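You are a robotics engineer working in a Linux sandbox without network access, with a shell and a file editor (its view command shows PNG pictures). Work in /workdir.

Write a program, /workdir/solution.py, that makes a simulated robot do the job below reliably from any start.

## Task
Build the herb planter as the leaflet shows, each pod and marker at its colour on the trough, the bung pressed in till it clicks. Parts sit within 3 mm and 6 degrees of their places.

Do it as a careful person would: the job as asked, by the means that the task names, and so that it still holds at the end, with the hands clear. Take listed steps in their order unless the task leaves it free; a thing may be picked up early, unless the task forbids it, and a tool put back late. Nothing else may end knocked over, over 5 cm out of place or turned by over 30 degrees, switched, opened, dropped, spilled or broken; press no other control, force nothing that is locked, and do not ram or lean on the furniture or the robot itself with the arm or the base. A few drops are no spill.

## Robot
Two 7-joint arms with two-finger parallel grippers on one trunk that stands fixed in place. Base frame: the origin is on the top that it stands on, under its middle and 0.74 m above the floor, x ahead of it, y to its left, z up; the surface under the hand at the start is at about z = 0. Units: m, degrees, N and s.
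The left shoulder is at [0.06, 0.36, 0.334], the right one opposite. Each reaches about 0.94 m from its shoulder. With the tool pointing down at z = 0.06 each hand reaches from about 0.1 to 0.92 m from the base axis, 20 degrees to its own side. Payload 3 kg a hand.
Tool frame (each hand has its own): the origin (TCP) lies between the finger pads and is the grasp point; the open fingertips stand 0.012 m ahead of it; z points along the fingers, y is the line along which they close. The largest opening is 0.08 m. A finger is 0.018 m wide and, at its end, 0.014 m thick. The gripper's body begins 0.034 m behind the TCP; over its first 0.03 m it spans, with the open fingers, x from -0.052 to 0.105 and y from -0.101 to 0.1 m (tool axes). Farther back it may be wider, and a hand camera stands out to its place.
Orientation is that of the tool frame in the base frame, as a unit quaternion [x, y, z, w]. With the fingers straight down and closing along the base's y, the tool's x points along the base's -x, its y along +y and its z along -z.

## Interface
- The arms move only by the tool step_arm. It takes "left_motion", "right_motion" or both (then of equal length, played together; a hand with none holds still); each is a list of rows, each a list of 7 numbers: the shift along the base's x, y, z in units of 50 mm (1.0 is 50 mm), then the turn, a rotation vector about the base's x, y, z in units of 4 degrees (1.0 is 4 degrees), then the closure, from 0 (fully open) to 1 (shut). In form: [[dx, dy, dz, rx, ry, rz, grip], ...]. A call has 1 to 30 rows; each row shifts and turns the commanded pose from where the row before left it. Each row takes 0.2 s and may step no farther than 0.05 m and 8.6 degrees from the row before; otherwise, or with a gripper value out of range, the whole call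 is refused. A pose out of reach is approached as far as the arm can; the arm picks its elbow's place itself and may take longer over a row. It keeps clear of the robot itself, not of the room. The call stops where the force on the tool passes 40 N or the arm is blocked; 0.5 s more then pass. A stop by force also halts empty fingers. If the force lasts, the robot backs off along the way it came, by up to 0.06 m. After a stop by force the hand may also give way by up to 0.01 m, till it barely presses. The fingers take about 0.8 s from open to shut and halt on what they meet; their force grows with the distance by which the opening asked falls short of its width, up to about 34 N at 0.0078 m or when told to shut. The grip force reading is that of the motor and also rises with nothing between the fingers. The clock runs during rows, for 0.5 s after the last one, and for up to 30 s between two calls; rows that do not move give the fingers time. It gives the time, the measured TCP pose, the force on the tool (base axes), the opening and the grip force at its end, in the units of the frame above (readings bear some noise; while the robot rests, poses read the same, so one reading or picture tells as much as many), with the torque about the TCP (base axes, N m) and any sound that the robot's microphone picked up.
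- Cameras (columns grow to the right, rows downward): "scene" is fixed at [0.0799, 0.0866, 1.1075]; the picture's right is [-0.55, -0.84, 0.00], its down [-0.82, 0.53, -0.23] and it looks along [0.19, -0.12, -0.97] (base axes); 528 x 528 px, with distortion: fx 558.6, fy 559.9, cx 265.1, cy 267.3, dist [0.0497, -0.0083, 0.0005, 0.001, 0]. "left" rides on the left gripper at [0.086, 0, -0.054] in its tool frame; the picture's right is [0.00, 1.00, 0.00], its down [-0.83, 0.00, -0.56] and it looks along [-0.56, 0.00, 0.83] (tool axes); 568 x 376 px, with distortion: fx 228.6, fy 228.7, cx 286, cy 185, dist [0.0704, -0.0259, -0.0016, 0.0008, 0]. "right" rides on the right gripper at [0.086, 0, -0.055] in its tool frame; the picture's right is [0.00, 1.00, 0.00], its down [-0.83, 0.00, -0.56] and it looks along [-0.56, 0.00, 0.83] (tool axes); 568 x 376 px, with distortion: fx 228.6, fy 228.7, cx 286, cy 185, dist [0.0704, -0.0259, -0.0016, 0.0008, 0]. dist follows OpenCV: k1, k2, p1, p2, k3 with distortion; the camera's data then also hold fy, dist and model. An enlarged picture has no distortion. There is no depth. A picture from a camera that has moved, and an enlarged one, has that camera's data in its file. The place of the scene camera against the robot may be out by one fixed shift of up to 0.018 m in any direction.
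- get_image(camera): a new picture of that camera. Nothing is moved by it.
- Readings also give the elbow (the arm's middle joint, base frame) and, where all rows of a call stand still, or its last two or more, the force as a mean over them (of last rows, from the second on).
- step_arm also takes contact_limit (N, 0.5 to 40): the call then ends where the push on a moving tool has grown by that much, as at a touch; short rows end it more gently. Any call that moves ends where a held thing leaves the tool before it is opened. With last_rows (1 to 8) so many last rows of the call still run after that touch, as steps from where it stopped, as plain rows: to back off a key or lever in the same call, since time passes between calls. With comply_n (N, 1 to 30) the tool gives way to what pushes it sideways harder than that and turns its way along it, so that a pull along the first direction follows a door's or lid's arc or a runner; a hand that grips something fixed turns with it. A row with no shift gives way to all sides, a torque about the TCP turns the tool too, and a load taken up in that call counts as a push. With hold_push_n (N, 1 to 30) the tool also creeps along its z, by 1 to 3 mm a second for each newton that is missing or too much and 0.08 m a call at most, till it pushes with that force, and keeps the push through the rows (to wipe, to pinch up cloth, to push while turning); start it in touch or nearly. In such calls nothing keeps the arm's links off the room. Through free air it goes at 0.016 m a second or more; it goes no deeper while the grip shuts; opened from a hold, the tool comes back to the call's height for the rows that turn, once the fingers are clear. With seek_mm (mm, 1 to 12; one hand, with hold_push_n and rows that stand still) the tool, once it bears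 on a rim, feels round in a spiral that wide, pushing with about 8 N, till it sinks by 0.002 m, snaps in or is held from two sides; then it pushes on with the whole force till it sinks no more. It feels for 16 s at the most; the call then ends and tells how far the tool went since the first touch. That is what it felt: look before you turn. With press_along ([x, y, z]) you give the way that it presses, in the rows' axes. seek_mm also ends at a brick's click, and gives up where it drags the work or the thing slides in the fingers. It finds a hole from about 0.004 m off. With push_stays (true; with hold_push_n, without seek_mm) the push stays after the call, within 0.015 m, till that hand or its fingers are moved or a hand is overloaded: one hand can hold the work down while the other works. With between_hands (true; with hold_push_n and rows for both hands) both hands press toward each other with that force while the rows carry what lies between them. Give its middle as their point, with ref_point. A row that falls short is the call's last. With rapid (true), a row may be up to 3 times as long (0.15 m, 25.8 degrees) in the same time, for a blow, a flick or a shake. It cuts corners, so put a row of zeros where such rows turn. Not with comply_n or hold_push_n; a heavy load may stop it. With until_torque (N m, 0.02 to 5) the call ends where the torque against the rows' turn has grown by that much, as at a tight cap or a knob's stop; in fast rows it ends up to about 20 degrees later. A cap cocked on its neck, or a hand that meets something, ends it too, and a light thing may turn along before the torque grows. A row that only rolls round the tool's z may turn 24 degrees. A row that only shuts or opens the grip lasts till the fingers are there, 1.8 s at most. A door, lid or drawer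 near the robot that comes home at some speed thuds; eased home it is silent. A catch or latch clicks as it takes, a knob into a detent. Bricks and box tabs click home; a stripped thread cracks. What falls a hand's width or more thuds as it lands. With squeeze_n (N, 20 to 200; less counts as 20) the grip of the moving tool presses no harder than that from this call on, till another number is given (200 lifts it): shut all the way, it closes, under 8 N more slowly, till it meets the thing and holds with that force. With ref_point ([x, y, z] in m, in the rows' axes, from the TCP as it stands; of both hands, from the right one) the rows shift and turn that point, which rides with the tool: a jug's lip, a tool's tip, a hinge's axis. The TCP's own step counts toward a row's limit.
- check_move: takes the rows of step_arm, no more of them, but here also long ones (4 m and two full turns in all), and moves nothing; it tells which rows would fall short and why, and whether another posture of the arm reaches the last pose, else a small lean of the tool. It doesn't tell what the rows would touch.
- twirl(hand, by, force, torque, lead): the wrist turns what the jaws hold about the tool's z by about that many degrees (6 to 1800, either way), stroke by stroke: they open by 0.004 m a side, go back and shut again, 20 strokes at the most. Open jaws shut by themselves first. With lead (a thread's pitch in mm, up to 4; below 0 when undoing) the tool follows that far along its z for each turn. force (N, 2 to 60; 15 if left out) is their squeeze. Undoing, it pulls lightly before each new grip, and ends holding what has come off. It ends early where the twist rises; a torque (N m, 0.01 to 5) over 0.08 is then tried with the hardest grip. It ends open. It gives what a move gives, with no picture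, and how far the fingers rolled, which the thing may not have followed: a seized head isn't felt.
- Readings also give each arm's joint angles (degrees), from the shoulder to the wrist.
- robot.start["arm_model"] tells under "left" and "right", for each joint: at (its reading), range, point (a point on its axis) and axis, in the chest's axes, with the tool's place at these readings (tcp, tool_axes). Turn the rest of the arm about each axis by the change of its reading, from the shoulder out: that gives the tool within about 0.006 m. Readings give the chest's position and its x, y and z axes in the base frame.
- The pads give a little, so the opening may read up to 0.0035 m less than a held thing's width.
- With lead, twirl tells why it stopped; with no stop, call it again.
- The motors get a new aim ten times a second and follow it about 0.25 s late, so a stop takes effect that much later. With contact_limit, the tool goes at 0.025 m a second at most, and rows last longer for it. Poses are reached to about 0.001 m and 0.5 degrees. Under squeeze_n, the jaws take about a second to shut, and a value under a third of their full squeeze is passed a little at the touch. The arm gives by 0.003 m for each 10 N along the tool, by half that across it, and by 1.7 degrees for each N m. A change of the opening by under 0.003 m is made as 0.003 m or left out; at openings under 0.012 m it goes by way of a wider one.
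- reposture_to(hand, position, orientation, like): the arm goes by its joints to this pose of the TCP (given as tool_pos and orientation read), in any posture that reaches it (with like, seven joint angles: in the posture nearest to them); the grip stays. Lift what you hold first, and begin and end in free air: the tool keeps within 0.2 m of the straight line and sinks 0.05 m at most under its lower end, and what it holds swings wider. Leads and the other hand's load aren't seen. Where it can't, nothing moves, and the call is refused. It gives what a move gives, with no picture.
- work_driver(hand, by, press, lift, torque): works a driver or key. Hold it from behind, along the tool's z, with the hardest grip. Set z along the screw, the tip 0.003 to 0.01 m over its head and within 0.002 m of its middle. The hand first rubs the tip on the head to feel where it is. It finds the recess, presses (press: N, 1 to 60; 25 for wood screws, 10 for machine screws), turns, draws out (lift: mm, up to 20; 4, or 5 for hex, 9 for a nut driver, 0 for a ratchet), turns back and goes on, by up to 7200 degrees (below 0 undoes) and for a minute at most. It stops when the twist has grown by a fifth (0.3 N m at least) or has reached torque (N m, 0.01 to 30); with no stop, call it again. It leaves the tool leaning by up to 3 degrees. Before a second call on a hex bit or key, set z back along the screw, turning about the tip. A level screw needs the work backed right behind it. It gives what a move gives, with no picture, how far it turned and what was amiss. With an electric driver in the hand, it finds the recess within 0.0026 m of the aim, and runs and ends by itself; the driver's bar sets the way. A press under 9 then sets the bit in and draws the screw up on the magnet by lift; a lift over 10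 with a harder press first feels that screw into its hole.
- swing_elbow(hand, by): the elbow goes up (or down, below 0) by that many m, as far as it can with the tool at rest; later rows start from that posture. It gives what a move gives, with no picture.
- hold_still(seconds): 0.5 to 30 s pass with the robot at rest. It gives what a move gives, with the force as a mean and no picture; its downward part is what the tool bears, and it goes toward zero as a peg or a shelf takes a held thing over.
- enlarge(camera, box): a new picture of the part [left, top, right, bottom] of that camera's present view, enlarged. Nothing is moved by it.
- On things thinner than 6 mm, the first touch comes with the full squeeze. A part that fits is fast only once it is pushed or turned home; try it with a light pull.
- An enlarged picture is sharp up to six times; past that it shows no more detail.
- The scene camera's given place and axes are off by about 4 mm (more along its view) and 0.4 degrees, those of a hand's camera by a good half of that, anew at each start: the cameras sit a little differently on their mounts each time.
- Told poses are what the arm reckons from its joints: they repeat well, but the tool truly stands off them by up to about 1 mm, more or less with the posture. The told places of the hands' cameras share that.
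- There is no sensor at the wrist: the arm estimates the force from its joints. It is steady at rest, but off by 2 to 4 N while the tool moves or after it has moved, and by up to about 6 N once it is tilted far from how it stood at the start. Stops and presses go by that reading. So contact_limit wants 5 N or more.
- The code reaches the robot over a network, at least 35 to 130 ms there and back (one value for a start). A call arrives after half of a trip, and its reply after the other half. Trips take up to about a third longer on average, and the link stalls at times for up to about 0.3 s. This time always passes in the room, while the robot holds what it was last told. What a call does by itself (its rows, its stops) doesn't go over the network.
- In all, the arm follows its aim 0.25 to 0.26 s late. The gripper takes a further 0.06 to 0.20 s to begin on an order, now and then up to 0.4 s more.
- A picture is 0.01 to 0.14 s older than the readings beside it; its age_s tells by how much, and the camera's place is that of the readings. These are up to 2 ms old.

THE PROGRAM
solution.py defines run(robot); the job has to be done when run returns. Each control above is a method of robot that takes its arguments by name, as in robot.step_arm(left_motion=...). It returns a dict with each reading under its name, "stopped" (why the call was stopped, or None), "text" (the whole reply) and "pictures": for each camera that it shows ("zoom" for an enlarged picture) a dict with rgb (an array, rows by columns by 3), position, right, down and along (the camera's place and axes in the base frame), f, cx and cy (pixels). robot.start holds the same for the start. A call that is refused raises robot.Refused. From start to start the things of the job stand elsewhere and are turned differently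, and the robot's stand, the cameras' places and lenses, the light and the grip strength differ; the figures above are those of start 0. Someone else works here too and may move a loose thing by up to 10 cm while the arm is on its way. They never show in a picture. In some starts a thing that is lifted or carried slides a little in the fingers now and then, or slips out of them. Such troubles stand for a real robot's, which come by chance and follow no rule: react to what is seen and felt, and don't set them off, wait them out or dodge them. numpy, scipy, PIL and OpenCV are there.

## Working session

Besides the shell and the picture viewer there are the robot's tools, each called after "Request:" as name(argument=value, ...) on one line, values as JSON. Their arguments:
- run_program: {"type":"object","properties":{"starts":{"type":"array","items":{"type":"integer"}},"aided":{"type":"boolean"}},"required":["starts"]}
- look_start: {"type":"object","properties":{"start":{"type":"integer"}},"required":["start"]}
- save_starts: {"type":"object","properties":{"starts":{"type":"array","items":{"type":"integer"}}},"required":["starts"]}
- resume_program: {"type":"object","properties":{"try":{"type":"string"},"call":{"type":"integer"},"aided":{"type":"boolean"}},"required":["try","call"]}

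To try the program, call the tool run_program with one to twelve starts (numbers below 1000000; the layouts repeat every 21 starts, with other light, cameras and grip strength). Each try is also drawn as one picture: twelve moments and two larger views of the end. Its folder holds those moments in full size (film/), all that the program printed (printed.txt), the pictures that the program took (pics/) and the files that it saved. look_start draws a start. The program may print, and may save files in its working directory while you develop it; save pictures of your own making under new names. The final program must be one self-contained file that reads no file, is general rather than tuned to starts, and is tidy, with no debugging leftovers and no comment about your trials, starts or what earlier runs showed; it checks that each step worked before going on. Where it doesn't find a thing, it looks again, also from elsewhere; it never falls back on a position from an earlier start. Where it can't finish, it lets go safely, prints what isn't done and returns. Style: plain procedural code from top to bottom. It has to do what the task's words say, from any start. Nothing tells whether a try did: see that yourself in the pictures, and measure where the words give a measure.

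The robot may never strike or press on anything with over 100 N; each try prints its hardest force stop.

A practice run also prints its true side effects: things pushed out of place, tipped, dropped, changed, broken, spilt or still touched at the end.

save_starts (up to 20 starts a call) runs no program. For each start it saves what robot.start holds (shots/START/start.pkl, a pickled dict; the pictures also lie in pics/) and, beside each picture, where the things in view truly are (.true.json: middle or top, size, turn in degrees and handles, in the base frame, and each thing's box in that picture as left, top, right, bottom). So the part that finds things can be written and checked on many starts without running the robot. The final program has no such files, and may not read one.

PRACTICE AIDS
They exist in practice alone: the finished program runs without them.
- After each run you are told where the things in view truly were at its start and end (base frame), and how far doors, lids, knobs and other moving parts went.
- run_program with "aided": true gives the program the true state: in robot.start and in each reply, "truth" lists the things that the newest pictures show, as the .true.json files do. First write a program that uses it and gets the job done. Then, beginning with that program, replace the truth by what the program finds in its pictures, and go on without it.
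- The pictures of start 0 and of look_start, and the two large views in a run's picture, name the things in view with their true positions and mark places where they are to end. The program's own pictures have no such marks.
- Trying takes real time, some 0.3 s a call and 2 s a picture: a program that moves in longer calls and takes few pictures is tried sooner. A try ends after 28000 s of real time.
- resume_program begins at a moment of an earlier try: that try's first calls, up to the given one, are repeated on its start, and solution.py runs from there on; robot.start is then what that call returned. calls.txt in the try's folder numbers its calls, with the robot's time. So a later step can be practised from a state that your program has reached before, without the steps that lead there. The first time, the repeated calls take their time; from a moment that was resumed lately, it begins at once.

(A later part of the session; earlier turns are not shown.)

```bash
cd /workdir && cat src/55_colour.py src/60_fit.py src/65_find.py
```

```text
# ---------------------------------------------------------------- colours

# Ranges of log(red / green), log(blue / green) and log brightness for each colour, and how soft their ends are.
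COLOURS = {
    'trough': [(-0.12, 0.01, -0.50, -0.20, 3.3, 6, 0.025)],
    'cream': [(0.05, 0.18, -0.36, -0.17, 4.3, 6, 0.02), (-0.02, 0.12, -0.25, 0.03, 5.47, 6, 0.02)],
    'white': [(-0.03, 0.04, -0.08, 0.03, 5.2, 6, 0.02), (0.0, 0.12, -0.22, -0.05, 5.42, 6, 0.02)],
    'black': [(-0.03, 0.14, -0.2, 0.0, 0, 3.6, 0.03), (0.04, 0.13, -0.16, -0.04, 0, 4.7, 0.025)],
    'brown': [(0.15, 0.36, -0.45, -0.15, 0, 4.2, 0.03)],
    'wood': [(0.22, 0.42, -0.7, -0.38, 4.1, 5.4, 0.04)],
    'teal': [(-0.5, -0.19, -0.12, 0.16, 3.3, 5.5, 0.025)],
    'green': [(-0.8, -0.33, -1.0, -0.42, 0, 6, 0.06)],
    'purple': [(0.22, 0.65, 0.28, 0.75, 0, 6, 0.06)],
    'yellow': [(0.0, 0.4, -1.9, -0.85, 3.3, 6, 0.06)],
    'orange': [(0.5, 0.9, -1.1, -0.45, 3.3, 6, 0.06)],
    'red': [(0.85, 1.4, -0.42, -0.05, 3.3, 6, 0.06)],
}
TROUGH_TINT = np.array([-0.025, -0.27])


def tint_of(rgb):
    logs = np.log(rgb + np.float32(8))
    return logs[..., 0] - logs[..., 1], logs[..., 2] - logs[..., 1], logs.sum(-1) / 3


def likeness(view, colour, rgb):
    """From 0 to 1, how well some pixels of a view match a colour."""
    red, blue, light = tint_of(rgb)
    cast = np.float32(now['colour cast'][view['hand']])
    best = 0
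    for *ends, softness in COLOURS[colour]:
        excess = sum(((value - np.clip(value, low, high)) / soft) ** 2 for value, low, high, soft
                     in zip((red - cast[0], blue - cast[1], light), ends[::2], ends[1::2], (softness, softness, 0.1)))
        best = np.maximum(best, np.exp(-0.5 * excess))
    return best


def colour_map(view, colour):
    """Where a view shows a colour; black has to be darker than its surroundings, which a broad shadow is not."""
    like = likeness(view, colour, view['smooth'])
    if colour == 'black':
        light = tint_of(cv2.GaussianBlur(view['smooth'], (0, 0), 1.5))[2]
        size = int(min(75 * view['f'] / view['told'][2, 3], 200))
        like *= np.clip((cv2.morphologyEx(light, cv2.MORPH_CLOSE, np.ones((size, size))) - light) / 0.3, 0, 1)
    return like


def edge_weight(view, colour, contrast, inside, outside):
    """How much a step in a picture looks like the border of a piece of this colour."""
    if colour in ('glass', 'teal'):
        return 0.8 * contrast ** 2 / (contrast ** 2 + 0.03 ** 2)
    if colour == 'clear':
        veiled = np.where(outside.mean(-1) < 55, inside[..., 1] > outside[..., 1], inside[..., 0] < outside[..., 0])
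        return 0.8 * veiled * contrast ** 2 / (contrast ** 2 + 0.04 ** 2)
    match = likeness(view, colour, inside) * (1 - 0.5 * likeness(view, colour, outside))
    return contrast ** 2 / (contrast ** 2 + 0.07 ** 2) * (0.3 + 0.7 * match)


def balance_colours(views, trough):
    """Takes each camera's colour cast from the top of the trough."""
    spots = carry(trough, [(u, v, TOP) for u in np.arange(-155, 156, 10) for v in (45, -47)])
    for hand in HANDS:
        samples = []
        for view in views:
            pixels = project(view, spots)
            if view['hand'] == hand:
                columns, rows = pixels[in_picture(view, pixels)].round().astype(int).T
                samples.extend(view['smooth'][rows, columns])
        samples = np.array([sample for sample in samples if 60 < sample[1] < 235])
        if len(samples) > 10:
            now['colour cast'][hand] = np.clip(np.median(tint_of(samples)[:2], axis=1) - TROUGH_TINT, -0.12, 0.12)
# ---------------------------------------------------------------- fitting a part's outline to pictures

# Kinds of parts whose edges show also where the same colour lies on both sides.
CREASED = ('bung', 'marker')


def piece_edges(solid, eye):
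    """Points and directions along the rims, edges and outlines of one solid."""
    shape, at, size = solid
    lines, points, tangents = [], [], []
    heights = [-size[2], size[2]] if size[2] > 0.1 else [size[2]]
    if shape == 'box':
        corners = np.array([(-1, -1), (1, -1), (1, 1), (-1, 1)]) * size[:2]
        lines += [([*corners[k - 1], z], [*corners[k], z]) for k in range(4) for z in heights]
        lines += [([*corner, -size[2]], [*corner, size[2]]) for corner in corners]
    else:
        for z in heights:
            radius = size[int(z > 0)]
            around = np.linspace(0, 2 * np.pi, int(14 + 1.3 * radius), endpoint=False)
            points.append(np.stack([radius * np.cos(around), radius * np.sin(around), np.full(len(around), z)], 1))
            tangents.append(np.stack([-np.sin(around), np.cos(around), 0 * around], 1))
        x, y, z = (eye - at[:3, 3]) @ at[:3, :3]
        cosine = (size[:2].mean() + z * (size[1] - size[0]) / (2 * size[2])) / np.hypot(x, y)
        if abs(cosine) < 1:
            for a in np.arctan2(y, x) + np.array([-1, 1]) * np.arccos(cosine):
                lines.append([[r * np.cos(a), r * np.sin(a), z] for r, z in zip(size[:2], (-size[2], size[2]))])
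    for start, end in np.array(lines):
        length = np.linalg.norm(end - start)
        if length > 3:
            count = int(1.6 * length ** 0.55)
            points.append(start + ((np.arange(count) + 1) / (count + 1))[:, None] * (end - start))
            tangents.append(np.tile((end - start) / length, (count, 1)))
    return carry(at, np.vstack(points)), np.vstack(tangents) @ at[:3, :3].T


def outline(kind, pose, eye):
    """The edges of a part that show from the eye: points, tangents, outward normals and the colour inside."""
    colours = np.array([colour for colour, _ in PIECES[kind]] + ['none'])
    solids = placed(pose, [solid for _, solid in PIECES[kind]])
    edges = [piece_edges(solid, eye) for solid in solids]
    owner = np.concatenate([[k] * len(points) for k, (points, _) in enumerate(edges)])
    points, tangents = (np.vstack(column) for column in zip(*edges))
    normals = unit(np.cross(points - eye, tangents))
    probes = unit(np.vstack([points - 0.15 * normals, points + 0.15 * normals]) - eye)
    ranges = np.linalg.norm(points - eye, axis=1)
    depths = np.array([ray_entry(solid, eye, probes) for solid in solids] + [np.full(len(probes), 1e6)])
    clear = np.isin(colours, ('clear', 'glass'))
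    depths[np.ix_(clear, np.tile(~clear[owner], 2))] = np.inf
    first, depths = depths.argmin(0).reshape(2, -1), depths.min(0).reshape(2, -1)
    flipped = first[0] != owner
    normals[flipped] *= -1
    inner, outer = np.where(flipped, first[::-1], first)
    beyond = np.where(flipped, depths[0], depths[1]) - ranges
    keep = (inner == owner) & (beyond > -0.8) & ((colours[inner] != colours[outer]) | (beyond > 4) | (family(kind) in CREASED))
    marks = colours[owner] == 'mark'
    normals[marks] *= -1
    inside = colours[np.where(marks, outer, owner)]
    keep &= inside != 'none'
    return points[keep], tangents[keep], normals[keep], inside[keep]


def hand_solids(tool, opening):
    """The gripper, for telling what it hides."""
    solids = [box([-22, -102, -110], [22, 102, -33]), box([-54, -18, -90], [-28, 18, -43])]
    for side in (1, -1):
        solids += [slab(21, 17, -7, 13, 0, side * (opening / 2 + 6.5)), slab(22, 18, -19, -7, 0, side * (opening / 2 + 14)),
                   slab(22, 22, -34, -19, 0, side * (opening / 2 + 17))]
    return placed(tool, solids)


def edge_candidates(view, kind, pose, hiders, reach):
    """For each visible edge point of a part, the four likeliest steps in the picture within reach (mm) of it."""
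    camera = camera_of(view)
    eye = camera[:3, 3]
    points, tangents, normals, colours = outline(kind, pose, eye)
    keep = in_picture(view, project(view, points, camera), 3) & ((points - eye) @ camera[:3, 2] > 20)
    keep[keep] = ~hidden(hiders + hand_solids(view['tool'], view['opening']), eye, points[keep] + 0.7 * normals[keep])
    if keep.sum() < 4:
        return None
    points, tangents, normals, colours = points[keep], tangents[keep], normals[keep], colours[keep]
    pixels = project(view, points, camera)
    across = (project(view, points + 0.1 * normals, camera) - pixels) * 10
    along = unit(project(view, points + 0.1 * tangents, camera) - pixels)
    pixel_size = 1 / np.linalg.norm(across, axis=1)
    count = int(np.clip(reach / np.median(pixel_size), 4, 60) / 0.7) + 4
    offsets = 0.7 * np.arange(-count, count + 1) * pixel_size[:, None]
    grid = pixels[:, None] + offsets[..., None] * across[:, None]
    profile = sum(cv2.remap(view['smooth'], np.float32(grid + k * along[:, None]), None, cv2.INTER_LINEAR,
                            borderMode=cv2.BORDER_REPLICATE) for k in (-1.3, 0, 1.3)) / 3
    slope = np.linalg.norm(profile[:, 2:] - profile[:, :-2], axis=2)
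    before, middle, after = slope[:, 2:-4], slope[:, 3:-3], slope[:, 4:-2]
    places = offsets[:, 4:-4] + 0.35 * pixel_size[:, None] * np.clip((before - after) / (before - 2 * middle + after - 1e-6), -1, 1)
    inside, outside = profile[:, 1:-7], profile[:, 7:-1]
    contrast = middle / (profile[:, 4:-4].mean(2) + 25)
    weights = np.zeros(middle.shape)
    for colour in set(colours):
        rows = colours == colour
        weights[rows] = edge_weight(view, colour, contrast[rows], inside[rows], outside[rows])
    weights *= (middle > before) & (middle >= after)
    best = np.argsort(-weights * np.exp(-0.3 * (places / reach) ** 2), axis=1)[:, :4]
    return {'points': points, 'normals': normals, 'places': np.take_along_axis(places, best, 1),
            'weights': np.take_along_axis(weights, best, 1), 'blur': np.hypot(0.6 * pixel_size, 0.12)}


def shows(view, points):
    """Whether the box round these points reaches into a view."""
    pixels = project(view, points)
    return (pixels.max(0) > 0).all() and (pixels.min(0) < view['rgb'].shape[1::-1]).all()


def joined(matches):
    return {key: np.concatenate([match[key] for match in matches]) for key in matches[0]}


def motion_rates(match, pivot):
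    """How each edge point moves outward with the shifts and turns of a frame."""
    lever = np.cross(match['points'] - pivot[:3, 3], match['normals'])
    return np.hstack([match['normals'] @ pivot[:3, :3], np.radians(lever @ pivot[:3, :3])])


def agreement(match, moves, width):
    """For each set of outward moves and each edge point, how well its candidates agree with the move."""
    misses = (match['places'] - moves[..., None]) / np.hypot(match['blur'], width)[:, None]
    return match['weights'] / (1 + 0.5 * misses ** 2) ** 2


def search_motion(match, rates, spread, slack):
    """The motion within its spread that most edge points agree on, by narrowing random trials."""
    chance = np.random.default_rng(1)
    some = slice(None, None, 1 + len(rates) // 260)
    match, rates = {key: value[some] for key, value in match.items()}, rates[some]
    middle, scatter = np.zeros(len(spread)), np.diag(spread ** 2)
    for _ in range(5):
        trials = chance.multivariate_normal(middle, scatter, 350, method='cholesky')
        trials[0] = middle
        width = np.hypot(slack, 0.35 * np.sqrt(((rates @ scatter) * rates).sum(1).mean()))
        scores = agreement(match, trials @ rates.T, width).max(-1).mean(-1) * (1 - 0.012 * ((trials / spread) ** 2).sum(1))
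        elite = trials[np.argsort(-scores)[:18]]
        middle, scatter = elite[:9].mean(0), np.cov(elite.T) + 0.08 * scatter
    return middle


def settle_motion(match, rates, spread, motion, origin, slack):
    """Robust least squares from a first motion; gives the motion and its covariance."""
    index = np.arange(len(rates))
    for width in slack + np.array([0.8, 0.5, 0.3, 0.15, 0.05, 0, 0]):
        votes = agreement(match, rates @ motion, width)
        pick = votes.argmax(1)
        weights = votes[index, pick] / (match['blur'] ** 2 + slack ** 2) * min(1, 3 * len(spread) ** 2 / len(rates))
        information = rates.T @ (weights[:, None] * rates) + np.diag(spread ** -2)
        motion = np.linalg.solve(information, rates.T @ (weights * match['places'][index, pick]) + origin / spread ** 2)
    return motion, np.linalg.inv(information)


def fit(views, kind, pose, spread, hiders, pivot=None, slack=0.3):
    """Fits a part to pictures from a first pose, which may be off by spread (three shifts, three turns of the
    pivot frame). Gives the pose, the share of its outline that is seen, and how many points could be seen."""
    spread = np.array(spread, float)
    pivot = frame(carry(pose, middle_of(kind))) if pivot is None else pivot
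    views = [view for view in views if shows(view, carry(pose, corners_of(kind)))]
    total, score, count = np.zeros(6), 0, 0
    reach = 2 * spread[:3].max() + np.radians(2 * spread[3:].max()) * min(span_of(kind), 120) / 2 + 1
    for stage, reach in enumerate((reach, reach / 3 + 1, 1.5)):
        matches = [edge_candidates(view, kind, pose, hiders, reach) for view in views]
        matches = [match for match in matches if match]
        if not matches:
            return pose, 0, 0
        match = joined(matches)
        rates = motion_rates(match, pivot)
        motion = search_motion(match, rates, spread / (1 + 2 * stage), slack) if stage < 2 else np.zeros(6)
        motion, _ = settle_motion(match, rates, spread, motion, -total, slack)
        step = pivot @ frame(motion[:3], turn(motion[3:])) @ inverse(pivot)
        pose, pivot, total = trued(step @ pose), shifted(pivot, pivot[:3, :3] @ motion[:3]), total + motion
        score, count = agreement(match, rates @ motion, slack + 0.15).max(1).mean(), len(rates)
    return pose, score, count


def calibrate(views, trough):
    """Finds the trough's pose together with how each hand's camera sits on its mount."""
    spread = np.array([8, 8, 0.5, 0.1, 0.1, 3] + [2, 2, 2, 0.3, 0.3, 0.3] * 2)
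    total = np.zeros(18)
    for reach, slack in ((10, 3), (6, 1.5), (3, 0.6), (2, 0.3)):
        matches, rates = [], []
        for view in views:
            match = edge_candidates(view, 'trough', trough, [], reach)
            if match:
                own = -motion_rates(match, camera_of(view))
                matches.append(match)
                rates.append(np.hstack([motion_rates(match, trough)] + [own * (view['hand'] == hand) for hand in HANDS]))
        motion, _ = settle_motion(joined(matches), np.vstack(rates), spread, np.zeros(18), -total, slack)
        total += motion
        steps = [frame(step[:3], turn(step[3:])) for step in motion.reshape(3, 6)]
        trough = trough @ steps[0]
        for hand, step in zip(HANDS, steps[1:]):
            now['camera fix'][hand] = now['camera fix'][hand] @ step
    return trough
# ---------------------------------------------------------------- finding things

SURE, LIKELY = 0.4, 0.27
CELL = 3.0
AREA = np.array([[40.0, -720], [680, 500]])


def telling_colours(kind):
    """The colour that gives a part away, then its others that show well."""
    colours = [colour for colour, _ in PIECES[kind] if colour not in ('mark', 'clear', 'glass', 'white') or kind == 'bar']
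    return [colour for colour in dict.fromkeys(colours) if colour != 'mark']


def colour_volume(views, colours, height):
    """For each cell of the space over the table, the share of the views that show one of these colours there."""
    size = tuple(int(n) for n in (AREA[1] - AREA[0]) / CELL)
    levels = np.arange(0, height + 2 * CELL, 2 * CELL)
    sums = np.zeros((len(levels), size[1], size[0], 2), np.float32)
    for view in views:
        like = np.max([colour_map(view, colour) for colour in colours], 0)
        layers = np.dstack([like, np.ones_like(like)]).astype(np.float32)
        lens = np.array([[view['f'], 0, view['centre'][0]], [0, view['f'], view['centre'][1]], [0, 0, 1]])
        mapping = lens @ inverse(camera_of(view))[:3]
        x, y = np.meshgrid(np.arange(size[0], dtype=np.float32), np.arange(size[1], dtype=np.float32))
        for level, z in enumerate(levels):
            plane = mapping @ np.array([[CELL, 0, AREA[0, 0]], [0, CELL, AREA[0, 1]], [0, 0, z], [0, 0, 1]])
            ahead = np.float32(plane[2, 0]) * x + np.float32(plane[2, 1]) * y + np.float32(plane[2, 2]) > 60
            sums[level] += cv2.warpPerspective(layers, plane, size, flags=cv2.INTER_LINEAR | cv2.WARP_INVERSE_MAP) * ahead[..., None]
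    return sums[..., 0] / (sums[..., 1] + 0.3)


def volume_at(volume, points):
    cells = np.rint((points - [*AREA[0], 0]) / [CELL, CELL, 2 * CELL]).astype(int)
    x, y, z = (np.clip(cells[..., k], 0, volume.shape[2 - k] - 1) for k in range(3))
    return volume[z, y, x]


@lru_cache(None)
def probes_of(kind):
    """Points inside the telling piece of a part, inside the whole of it, and just outside it."""
    colours = telling_colours(kind)
    low, high = corners_of(kind)[[0, -1]]
    cloud = np.random.default_rng(2).uniform(low - 8, high + 8, (30000, 3))
    depth = [distance([solid for colour, solid in PIECES[kind] if colour in some], cloud) for some in (colours[:1], colours)]
    openings = [(shape, at, size + [0, 0, 20]) for colour, (shape, at, size) in PIECES[kind] if colour == 'mark']
    if kind == 'plate':
        depth = [np.maximum(d, -distance(openings, cloud)) for d in depth]
    inner = [cloud[d < 0.3 * d.min()][:30] for d in depth]
    return inner[0], inner[1], cloud[(depth[1] > 4) & (depth[1] < 7)][:50]


def guesses(views, kind, floors, count, tilts=None):
    """Resting poses of a kind of part that the colours in the views speak for, best first."""
    colours = telling_colours(kind)
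    height = max(floors) + min(span_of(kind), 170 if is_round(kind) else 72)
    telling = colour_volume(views, colours[:1], height)
    whole = telling if len(colours) == 1 else colour_volume(views, colours, height)
    key, inner, outer = probes_of(kind)
    anchor = key[np.argmin(np.linalg.norm(key - key.mean(0), axis=1))]
    found = []
    for floor in floors:
        for tilt in RESTS[family(kind)] if tilts is None else tilts:
            upright = is_round(kind) and tilt in (0, 180)
            yaws = [0] if upright else np.arange(0, 360, min(20, 800 / span_of(kind)))
            rest = resting(kind, tilt, 0, [0, 0, floor])
            level = telling[min(int(round(carry(rest, anchor)[2] / (2 * CELL))), len(telling) - 1)]
            seeds = np.argwhere(level > max(0.2, 0.4 * level.max()))[:, ::-1] * CELL + AREA[0]
            seeds = np.pad(seeds[::1 + len(seeds) // (6000 if upright else 1200)], ((0, 0), (0, 1)))
            for yaw in yaws if len(seeds) else []:
                pose = frame(axes=rot(2, yaw)) @ rest
                pose[:2, 3] -= carry(pose, anchor)[:2]
                around = carry(pose, outer)
                shares = [volume_at(volume, seeds[:, None] + points).mean(1) for volume, points in (
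                    (telling, carry(pose, key)), (whole, carry(pose, inner)), (whole, around[around[:, 2] > floor - 5]))]
                scores = (shares[0] + shares[1]) / 2 - 0.7 * shares[2]
                for _ in range(count):
                    best = scores.argmax()
                    found.append((scores[best], tilt, shifted(pose, seeds[best])))
                    scores[np.linalg.norm(seeds - seeds[best], axis=1) < 25] = -1
    chosen = []
    for score, tilt, pose in sorted(found, key=lambda guess: -guess[0]):
        near = [other for _, other, at in chosen if np.linalg.norm(carry(at, anchor) - carry(pose, anchor)) < 25]
        if score > 0.08 and tilt not in near and len(chosen) < count:
            chosen.append((score, tilt, pose))
    return chosen


def levelled(kind, pose):
    """The same pose of a part; a round one is spun so that its x axis lies level."""
    if not is_round(kind):
        return pose
    across = np.cross(UP, pose[:3, 2]) + [1e-4, 0, 0]
    across = unit(across - (across @ pose[:3, 2]) * pose[:3, 2])
    return frame(pose[:3, 3], np.array([across, np.cross(pose[:3, 2], across), pose[:3, 2]]).T)


def spun_like(kind, pose, like):
    """The same pose of a part; a round one is spun so that it differs least from another pose."""
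    return frame(pose[:3, 3], tip_onto(like[:3, 2], pose[:3, 2]) @ like[:3, :3]) if is_round(kind) else pose


def rated(views, part, guess, spreads=([6, 6, 2, 5, 5, 8], [2, 2, 2, 5, 5, 4])):
    """Fits a part from a guess. Gives a score for the match, which falls if the pose is impossible, and the pose."""
    pose, score, seen, hiders = guess, 1, 0, solids_around(part)
    for spread in spreads:
        if score > 0.1:
            pose, score, seen = fit(views, part['kind'], pose, spread, hiders, slack=0.5)
    gap = support_gap(part, pose)
    return score * seen / (seen + 25) / (1 + max(0, gap - 2) / 12 + max(0, -gap - 2) / 5), pose


def grounded(views, part, score, pose):
    """Prefers a pose in which a part rests on its floor, and square if it nearly is, unless the pictures speak against it."""
    tilt = 180 * round(tilt_of(pose) / 180)
    if abs(tilt_of(pose) - tilt) > 9:
        rest, spread = shifted(pose, -UP * np.clip(support_gap(part, pose), -6, 6)), [3, 3, 0.3, 2, 2, 2]
    else:
        middle = middle_of(part['kind'])
        axes = tip_onto(pose[:3, 2], UP * np.cos(np.radians(tilt))) @ pose[:3, :3]
        rest = frame(carry(pose, middle) - axes @ middle, axes)
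        lowest = carry(rest, corners_of(part['kind']))[:, 2].min()
        floor = min([0, MAT_TOP, lowest + 3], key=lambda height: abs(height - lowest))
        rest, spread = shifted(rest, UP * (floor - lowest) * (floor in (0, MAT_TOP))), [1.5, 1.5, 1.2, 0.2, 0.2, 2]
    rest_score, rest = rated(views, part, rest, [spread])
    return (max(score, rest_score), rest) if rest_score > 0.88 * score else (score, pose)


def best_of(entries):
    return max(entries, key=lambda entry: entry[0])


def locate(views, parts, floors):
    """Looks in some views for lost parts of one kind, and notes the poses of those that it finds."""
    kind, parts = parts[0]['kind'], list(parts)
    tried = [rated(views, parts[0], guess) for _, _, guess in guesses(views, kind, floors, 2 + 4 * len(parts))]
    homes = [now['mat'] @ frame(place) for place in HOLDER_PLACES.get(family(kind), [])]
    for home in homes + [seat_pose(part['bound for']) for part in parts if part['bound for']]:
        score, pose = rated(views, parts[0], home, [[1, 1, 0.5, 0.3, 0.3, 0.5]])
        tried.append((1.3 * score * (support_gap(parts[0], pose) > -2.5), pose))
    for _ in range(len(parts) + 2):
        if not tried or not parts:
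            break
        score, pose = best_of(tried)
        middle = carry(pose, middle_of(kind))
        if score < SURE or (kind == 'bung' and score < 0.7):
            lowest = carry(pose, surface_of(kind))[:, 2].min()
            spot = [*middle[:2], max([height for height in floors if height < lowest + 5] or [0])]
            rests = [resting(kind, tilt, yaw, spot) for tilt in RESTS[family(kind)] + [22]
                     for yaw in ([0] if is_round(kind) and tilt % 180 == 0 else range(0, 360, 45))]
            score, pose = best_of([(score, pose)] + [rated(views, parts[0], rest) for rest in rests])
            score, pose = best_of([(score, pose), rated(views, parts[0], pose)])
        score, pose = grounded(views, parts[0], score, pose)
        body = placed(pose, solids_of(kind))
        tried = [(rating, at) for rating, at in tried if distance(body, carry(at, surface_of(kind)), 5).min() > -3
                 and np.linalg.norm(carry(at, middle_of(kind)) - middle) > 12]
        if score > LIKELY:
            parts.pop(0).update(pose=levelled(kind, pose), score=score)


def find_trough(views):
    """The trough's pose, from its colour and then its edges; None if it is not in the views."""
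    volume = colour_volume(views, ['trough'], TOP)
    top = np.argwhere(cv2.blur(volume[int(TOP / (2 * CELL))], (5, 5)) > 0.4)[:, ::-1] * CELL + AREA[0]
    if len(top) < 200:
        return None
    best = (0.3, None)
    middle = np.median(top, axis=0)
    top = top[np.linalg.norm(top - middle, axis=1) < 200]
    along = np.linalg.eigh(np.cov(top.T))[1][:, 1]
    for yaw in heading(along) + np.array([0, 180]):
        for slide in (0, -25, 25):
            pose = frame([*top.mean(0), 0], rot(2, yaw)) @ frame([slide, 0, 0])
            for spread in ([14, 9, 1, 0.2, 0.2, 3], [4, 4, 1, 0.2, 0.2, 1]):
                pose, score, _ = fit(views, 'trough', pose, spread, [], slack=1.5)
            best = max(best, (score, pose), key=lambda entry: entry[0])
    return best[1]


def samples_at(view, points):
    """A view's colours at a grid of points, and which of the points it shows."""
    pixels = project(view, points)
    return cv2.remap(view['smooth'], np.float32(pixels), None, cv2.INTER_LINEAR), in_picture(view, pixels)


def find_leaflet(views):
    """A solid round the leaflet, which leans back behind the mat: in its plane the views agree on its print."""
    sheet = np.stack(np.broadcast_arrays(np.arange(-140.0, 140, 2), 0, np.arange(70.0, 200, 2)[:, None]), -1)
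    best = (-np.inf, None)
    for back in range(160, 230, 3):
        for yaw in np.arange(-7.5, 8, 1.5):
            pose = now['mat'] @ frame([0, back, 0], rot(2, yaw) @ rot(0, -30))
            prints = []
            for view in views:
                colours, shown = samples_at(view, carry(pose, sheet))
                if shown.mean() > 0.15:
                    light = np.log(colours.mean(2) + 8)
                    detail = cv2.GaussianBlur(light, (0, 0), 1.2) - cv2.GaussianBlur(light, (0, 0), 5)
                    prints.append(np.clip(detail, -0.1, 0.1) * cv2.erode(np.uint8(shown), np.ones((13, 13))))
            best = best_of([best, ((np.sum(prints, 0) ** 2).sum() - np.sum(np.square(prints)), pose)])
    return placed(best[1], [box([-245, -3, 0], [320, 60, 325])])[0]


def read_labels(views):
    """The colours of the three labels on the trough's front, from its left; None if they are not all seen."""
    patch = np.stack(np.broadcast_arrays(np.arange(-21.0, 22, 3), -53.5, np.array([[25.0], [28.0]])), -1)
    votes, solids = np.zeros((3, len(HERBS))), solids_around()
    for view in views:
        eye = camera_of(view)[:3, 3]
        if angle(eye - now['trough'][:3, 3], -now['trough'][:3, 1]) > 70:
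            continue
        for k in range(3):
            points = carry(now['trough'], patch + [(k - 1) * PITCH, 0, 0])
            colours, shown = samples_at(view, points)
            shown &= ~hidden(solids, eye, points.reshape(-1, 3)).reshape(shown.shape)
            votes[k] += [(likeness(view, herb, 2 * colours) * shown).sum() for herb in HERBS]
    order = votes.argmax(1)
    return [HERBS[k] for k in order] if len(set(order)) == 3 and votes.max(1).min() > 4 else None
```

```bash
cd /workdir && cat src/70_plan.py src/75_survey.py
```

```text
# ---------------------------------------------------------------- choosing how to hold a part

# For each kind: the point between the pads, the width there, how far ahead of the TCP it lies, and a cost.
GRIPS = {
    'plate': [((x, 0, 8), 23.2, 6, 0) for x in (-33, 33)],
    'basket': [((0, 0, 51), 52, 9.5, 0), ((0, 0, 35), 41, 4, 4)],
    'pod': [((0, 0, 57), 34.6, 8.5, 0), ((0, 0, 48), 34.6, 4, 3)],
    'dome': [((0, 0, 48), 16, 7, 0), ((0, 0, 22), 59, 4, 5)],
    'marker': [((0, 0, 36), 34, 3, 0)],
    'bung': [((0, 0, 15), 27.5, 6, 0)],
    'tube': [((0, 0, 74), 19.6, 3, 0)],
    'float': [((0, 0, 93), 12.5, 5, 0)],
    'post': [((0, 0, 145), 14, 3, 0), ((0, 0, 100), 14, 5, 1)],
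    'bar': [((x, 0, 6.5), 32, 6, 0) for x in (-120, 120)],
}
SPARE_OPENING = 10.0
STEEPEST = 61.0
EASY, HARD = 12, 36
HEIGHTS = np.array([0, 6, 14, 25, 40, 55, 70, 85, 100, 120, 145, 175, 210.0])


def turns_of(kind):
    """The turns about its axis after which a part is the same as before."""
    return frame(axes=rot(2, np.arange(0, 360, 15) if is_round(kind) else [0]))


def own_gap(kind, tools, opening):
    """The room between the hand, at some poses in a part's frame, and that part. Fingers go into the plate's holes."""
    return ball_gap(solids_of(kind), tools, PALM_BALLS if kind == 'plate' else np.vstack([PALM_BALLS, finger_balls(opening)]), 3)


@lru_cache(None)
def holds_of(kind):
    """The ways to hold a part: the tool's pose in the part's frame, the width and a cost."""
    holds = []
    tilts = {'plate': [0], 'bar': [0, -10, 10, -20, 20]}.get(kind, np.arange(-180, 180, 7.5))
    for point, width, depth, cost in GRIPS[family(kind)]:
        for spin in [0] if is_round(kind) else [0, 180] if kind == 'bar' else [90, 270]:
            for tilt in tilts:
                for side, ahead in [(side, ahead) for side in (0, -5, 5) for ahead in {depth, (depth + 11) / 2, 11}]:
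                    axes = rot(2, spin) @ rot(1, tilt) @ DOWN
                    tool = frame(point - axes @ [side, 0, ahead], axes)
                    blind = kind == 'bar' and point[0] * axes[0, 0] < 0
                    if not blind and own_gap(kind, tool, width + 7) > 2:
                        holds.append({'tool': tool, 'width': width, 'cost': cost + abs(side) / 2.5 + (ahead - depth) / 2})
    return holds


def tight_holds(part):
    """For a round part that stands too near to something for the usual holds: the roomiest of many random ones."""
    kind, solids, chance = part['kind'], solids_around(part), np.random.default_rng(3)
    point, width, depth, _ = GRIPS[family(kind)][0]
    low, high = np.array([-360, -14, -180, -6, depth]), np.array([360, 14, 180, 6, 12])
    trials = chance.uniform(low, high, (40000, 5))
    for scatter in (1, 0.6, 0.4, 0.2):
        spin, roll, tilt, side, ahead = trials.T[..., None]
        axes = (rot(2, spin) @ rot(0, roll) @ rot(1, tilt) @ DOWN)[:, 0]
        holds = frame(point - side * axes[:, :, 0] - ahead * axes[:, :, 2], axes)
        usable = lean_cost(part['pose'] @ holds) < np.inf
        trials, holds, tools = trials[usable], holds[usable], part['pose'] @ holds[usable]
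        room = np.min([ball_gap(solids, tools, PALM_BALLS, 10) - 2.4, ball_gap(BODY, tools, HULL_BALLS) - 26,
                       3 * ball_gap(solids, tools, finger_balls(width + SPARE_OPENING), 4) - 2,
                       3 * own_gap(kind, holds, width + 8) - 2], 0)
        costs = np.abs(trials[:, 1]) / 5 + np.maximum(0, 6 - room)
        best = np.argsort(costs)[:300]
        trials = np.clip(trials[best] + scatter * chance.normal(0, [6, 3, 5, 2, 1], (15, len(best), 5)), low, high).reshape(-1, 5)
    return [{'tool': holds[k], 'width': width, 'cost': costs[k]} for k in best if room[k] > 0]


def lean_cost(tools):
    """Low for a hand that points down and closes level; infinite where it leans too far."""
    lean, slope = angle(tools[..., :3, 2], -UP), np.abs(90 - angle(tools[..., :3, 1], UP))
    return np.where((lean < STEEPEST) & (slope < 27), lean / 10 + (lean / 35) ** 2 + slope / 4, np.inf)


def approaches(part, poses, hold, opening, costs, watch):
    """The free ways of the hand down to a part in one of these poses, with the points to watch in view. Each is a
    cost, the part's pose, and the tool's poses at the part and above it."""
    kind, solids = part['kind'], solids_around(part)
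    balls = np.vstack([PALM_BALLS, finger_balls(opening)])
    wanted = np.where(balls[:, 2] < -33, 12, np.where(balls[:, 2] > 5, 1.5, 4.5))
    loaded = np.vstack([balls, load_balls(kind, inverse(hold['tool']))])
    costs = costs + lean_cost(poses @ hold['tool'])
    poses, costs = poses[costs < np.inf], costs[costs < np.inf]
    free = ball_gap(solids, poses @ hold['tool'], balls, 3) > 0.4 if len(poses) else []
    found = []
    for pose, cost in zip(poses[free], costs[free]):
        tool = pose @ hold['tool']
        path = np.array([shifted(tool, height * unit(UP - tool[2, 1] * tool[:3, 1])) for height in HEIGHTS])
        gaps = distance(solids, carry(path, loaded[:, :3]), 45) - loaded[:, 3]
        above = (gaps.min(1) > 17) & ((carry(path, loaded[:, :3])[..., 2] - loaded[:, 3]).min(1) > 94)
        above &= own_gap(kind, inverse(pose) @ path, opening) >= 3
        above &= HEIGHTS >= 40
        top = above.argmax()
        gaps = gaps[:top + 1, :len(balls)].min(0)
        if not above.any() or (gaps < wanted / 5).any() or own_gap(kind, inverse(pose) @ path, opening).min() < 0.2:
            continue
        unseen = hidden(solids, (path[3] @ MOUNT['left'])[:3, 3], carry(pose, watch)).mean()
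        found.append((cost + 10 * np.maximum(0, 1 - gaps / wanted).max() ** 2 + 4 * unseen, pose, tool, path[top]))
    return found


def stance(hand, part, ways, near):
    """Of some ways down to a part, the one that an arm takes best from a posture; None if it can take none."""
    options = [(way, postures(hand, way[3], np.arange(-197.0, 108, 6))) for way in ways]
    options = [(way, joints) for way, found in options for joints in found[joint_room(found) > 6]]
    if not options:
        return None
    joints = np.array([joints for _, joints in options])
    costs = [way[0] for way, _ in options] + posture_cost(hand, joints) + miss_cost(hand, joints) + np.abs(joints - near).max(1) / 70
    order = np.argsort(costs)[:150]
    solids, best = solids_around(part), None
    for k in order[arm_gap(hand, joints[order], solids, REST) > 13][:16]:
        if best and costs[k] >= best['cost']:
            break
        _, pose, tool, top = options[k][0]
        track = follow(hand, joints[k], [shifted(top, (tool - top)[:3, 3] * share) for share in (1 / 3, 2 / 3, 1)])
        if track is not None and arm_gap(hand, track, solids, REST).min() > 10:
            cost = costs[k] + max(0, posture_cost(hand, track[-1]) - posture_cost(hand, joints[k]))
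            cost += max(0, 35 - self_gap(hand, track, REST).min()) / 5
            if best is None or cost < best['cost']:
                best = {'cost': cost, 'pose': pose, 'tool': tool, 'top': top, 'joints': joints[k]}
    return best


def ways_to_take(part, hold):
    poses = part['pose'] @ turns_of(part['kind'])
    return approaches(part, poses, hold, hold['width'] + SPARE_OPENING, np.zeros(len(poses)), surface_of(part['kind'])[::37])


def ways_to_put(part, hold, goal):
    """Where the fingers would be in the way at its seat, a part may be let go just short of it."""
    opening = hold['width'] + SPARE_OPENING
    for short in [short for short in (0, 2.5, 6) if short == 0 or (goal['step'] and short < depth_of(part['kind']) / 3)]:
        ways = approaches(part, shifted(goal['poses'], short * UP), hold, opening, goal['costs'] + 1.5 * short, goal['watch'])
        if len(ways) > len(goal['poses']) // 8:
            break
    return ways


def cheapest(plans):
    return min(filter(None, plans), key=lambda plan: plan['cost'], default=None)


def plan_move(part, goal, holds=None):
    """The best hand, hold and stance for taking a part so that it can be put at its goal; None if there is none."""
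    starts = part['pose'] @ turns_of(part['kind'])
    holds = holds_of(part['kind']) if holds is None else holds
    bounds = [hold['cost'] + lean_cost(starts @ hold['tool']).min()
              + np.min(goal['costs'] + lean_cost(goal['poses'] @ hold['tool']), initial=np.inf) for hold in holds]
    plans = []
    for k in np.argsort(bounds):
        if bounds[k] == np.inf or len(plans) > 5 or (plans and bounds[k] + 7 > min(plan['cost'] for plan in plans)):
            break
        takes = ways_to_take(part, holds[k])
        puts = takes and ways_to_put(part, holds[k], goal)
        for hand in HANDS if puts else []:
            take = stance(hand, part, takes, joints_of(hand))
            put = take and stance(hand, part, puts, take['joints'])
            if put:
                plans.append(dict(take, part=part, hand=hand, hold=holds[k], goal=goal, cost=holds[k]['cost'] + take['cost'] + put['cost']))
    return cheapest(plans)


def seat_goal(part, step):
    """A part's seat on the trough as a goal. Flat parts keep the way they face, where they can."""
    kind, around = part['kind'], np.radians(np.arange(0, 360, 30))
    watch = np.stack([14 * np.cos(around), 14 * np.sin(around), np.full(12, depth_of(kind) + 2)], 1)
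    poses = seat_pose(step) @ (turns_of(kind) if is_round(kind) else frame(axes=rot(2, [0, 180])))
    costs = 6.0 * (poses[:, :3, 0] @ part['pose'][:3, 0] < -0.5) * (not is_round(kind))
    return {'step': step, 'poses': poses, 'costs': costs, 'watch': watch}


def free_spots(part, count):
    """Places on the mat or the table, well away from other things, where a part can be set down."""
    spots = [(u, v, MAT_TOP) for u in range(-360, 341, 20) for v in range(-100, 121, 20)]
    spots = carry(now['mat'], spots + [(u, v, 0) for u in range(-200, 321, 20) for v in (-185, -205)])
    room = distance(BODY + now['fixtures'][1:] + things_around(part), spots + 15 * UP, 110)
    merit = room - np.linalg.norm(spots - part['pose'][:3, 3], axis=1) / 12 - np.maximum(0, 260 - spots[:, 0]) / 5
    merit[room < span_of(part['kind']) / 2 + 15] = -np.inf
    chosen = []
    while len(chosen) < count and merit.max() > -np.inf:
        chosen.append(spots[merit.argmax()])
        merit[np.linalg.norm(spots - chosen[-1], axis=1) < 70] = -np.inf
    return chosen


def handiness(part, pose):
    """The cost of taking a part from a pose, with a hold that lets it be turned toward upright."""
    slant = tilt_of(pose) - min(tilt_of(pose) / 2, 45)
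    holds = sorted(holds_of(part['kind']), key=lambda hold: abs(angle(hold['tool'][:3, 2], -UP) - slant) / 3 + hold['cost'])
    before, part['pose'] = part['pose'], pose
    ways = [way for hold in holds[:4] for way in ways_to_take(part, hold)]
    stances = [stance(hand, part, ways, FOLDED) for hand in HANDS]
    part['pose'] = before
    return min([chosen['cost'] for chosen in stances if chosen] + [60]) + tilt_of(pose) / 8


def spot_goal(part, tilt):
    """Free spots as a goal, with a part resting there at a tilt or, if it is squat, so near it that it settles."""
    kind, poses, costs = part['kind'], [], []
    offs = (0, -10, 10) if tilt else (0, 10) if span_of(kind) < 70 else (0,)
    for spot in free_spots(part, 4):
        for yaw in range(0, 360, 30):
            if yaw == 0 or tilt % 180 or not is_round(kind):
                cost = handiness(part, resting(kind, tilt, yaw, spot))
            for off in offs:
                for spin in (90, 270) if is_round(kind) and tilt + off else (0,):
                    poses.append(resting(kind, tilt + off, yaw, spot) @ frame(axes=rot(2, spin)))
                    costs.append(cost + abs(off) / 4)
    best = np.argsort(costs, kind='stable')[:120]
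    return {'step': None, 'poses': np.reshape(poses, (-1, 4, 4))[best], 'costs': np.array(costs)[best], 'watch': middle_of(kind)[None]}


def plan_to_spot(part):
    """A move after which a part lies better: nearer to upright, or in a roomier place."""
    kind = part['kind']
    goals = [spot_goal(part, tilt) for tilt in RESTS[family(kind)]
             if tilt < tilt_of(part['pose']) + 12 and (tilt or family(kind) != 'marker')]
    plan = cheapest(plan_move(part, goal) for goal in goals)
    return plan_move(part, goals[-1], tight_holds(part)) if plan is None and is_round(kind) else plan


def plan_to_clear(part, step):
    """A move that takes away the loose neighbour which keeps the hands from a part."""
    loose = [other for other in now['parts'] if other is not part and other['pose'] is not None and other['seat'] is None]
    for other in sorted(loose, key=lambda other: np.linalg.norm((other['pose'] - part['pose'])[:2, 3]))[:4]:
        pose, other['pose'] = other['pose'], None
        helps = plan_move(part, seat_goal(part, step)) or plan_to_spot(part)
        other['pose'] = pose
        plan = helps and plan_to_spot(other)
        if plan:
            return plan
    return None


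def plan_step(step, parts):
    """The next move for a step: of one of these parts to its seat, or, where that is hard, one that prepares for it."""
    parts, best = sorted(parts, key=lambda part: -part['pose'][0, 3]), None
    for part in parts:
        if best is None or best['cost'] > EASY:
            best = cheapest([best, plan_move(part, seat_goal(part, step))])
    if best is None or best['cost'] > HARD:
        best = cheapest([best] + [plan_to_spot(part) for part in parts])
    return best or cheapest(plan_to_clear(part, step) for part in parts)
# ---------------------------------------------------------------- looking round

# The hand, the point that it looks at (in the mat's frame), and the bearing, slant and distance of its view.
VIEWPOINTS = [('left', (0, 20, 40), 0, 42, 340), ('left', (-60, 0, 40), -90, 12, 400), ('left', (-200, -30, 40), 180, 15, 390),
              ('right', (250, 0, 40), 0, 25, 400), ('right', (290, 0, 40), 70, 8, 420), ('right', (40, 0, 40), 100, 30, 380),
              ('right', (230, -20, 40), 180, 15, 400)]
MORE_VIEWPOINTS = [('right', (0, -50, 30), 15, 45, 300), ('right', (150, -170, 0), -150, 10, 340), ('left', (-280, 0, 30), 20, 25, 360),
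                   ('left', (-120, -160, 0), 160, 10, 340), ('right', (400, 30, 0), -40, 20, 380), ('left', (0, 110, 30), -90, 0, 330)]
SEARCH_ORDER = ['plate', 'bar', 'post', 'float', 'tube', 'pod', 'marker', 'bung', 'dome', 'basket']


def views_from(hand, target, bearing, slant, reach):
    return wide_views(hand) if aim_camera(hand, np.array(target, float), bearing, slant, reach) else []


def views_over_mat(hand, target, *sight):
    return views_from(hand, carry(now['mat'], target), *sight)


def lost_parts():
    return [part for part in now['parts'] if part['pose'] is None]


def locate_lost(views, floors=(0, MAT_TOP)):
    for kind in sorted(dict.fromkeys(part['kind'] for part in lost_parts()), key=lambda kind: SEARCH_ORDER.index(family(kind))):
        locate(views, [part for part in lost_parts() if part['kind'] == kind], floors)


def sight_trough():
    """Looks down on the table from high up until the trough is seen; gives the views."""
    views = []
    for hand, target, bearing in (('left', (330, -90, 30), 0), ('left', (330, 60, 30), -60), ('right', (330, -240, 30), 60)):
        views += views_from(hand, target, bearing, 5, 470)
        trough = find_trough(views) if views else None
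        if trough is not None:
            return views, trough
    return views, None


def survey():
    """Finds the trough, the leaflet and the parts, and gives the order of the herbs' labels; None if that fails."""
    views, trough = sight_trough()
    if trough is None:
        return None
    now['mat'] = trough
    for viewpoint in VIEWPOINTS:
        views += views_over_mat(*viewpoint)
    now['mat'] = now['trough'] = calibrate(views, trough)
    balance_colours(views, now['trough'])
    fixtures = placed(now['mat'], GROUND + HOLDERS) + [find_leaflet(views)]
    for viewpoint in MORE_VIEWPOINTS + [None]:
        now['fixtures'] = fixtures
        locate_lost(views)
        herbs = read_labels(views)
        if viewpoint is None or (herbs and not lost_parts()):
            return herbs
        now['fixtures'] = fixtures + UNSEEN[:2]
        views += views_over_mat(*viewpoint)


def regain_trough():
    """Finds the trough anew after it has been moved."""
    _, trough = sight_trough()
    if trough is None:
        raise Setback('the trough is nowhere to be seen')
    set_trough(trough @ frame(axes=rot(2, 180 * (trough[:3, 0] @ now['trough'][:3, 0] < 0))))


def search(part):
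    """Looks for a lost part: round the place where it was last seen, then everywhere."""
    spot = np.array([*part['last seen'][:2], 30])
    hand = 'left' if spot[1] > now['mat'][1, 3] else 'right'
    inward = -90 if hand == 'left' else 90
    sights = [(hand, spot, inward, 5, 340), (hand, spot, 0, 25, 340), (hand, spot, 180, 15, 340), (OTHER[hand], spot, -inward, 15, 380)]
    sights += [(hand, carry(now['mat'], target), *sight) for hand, target, *sight in VIEWPOINTS + MORE_VIEWPOINTS]
    views, part['sought'] = [], True
    for count, sight in enumerate(sights, 1):
        views += views_from(*sight)
        if count in (2, 4, 8, 11, len(sights)) and views:
            locate_lost(views)
            if part['pose'] is None:
                locate_lost(views, (SEAT_HEIGHTS['post'][0], TOP, SEAT_HEIGHTS['dome'][0]))
            if part['pose'] is not None:
                return True
    return False
```

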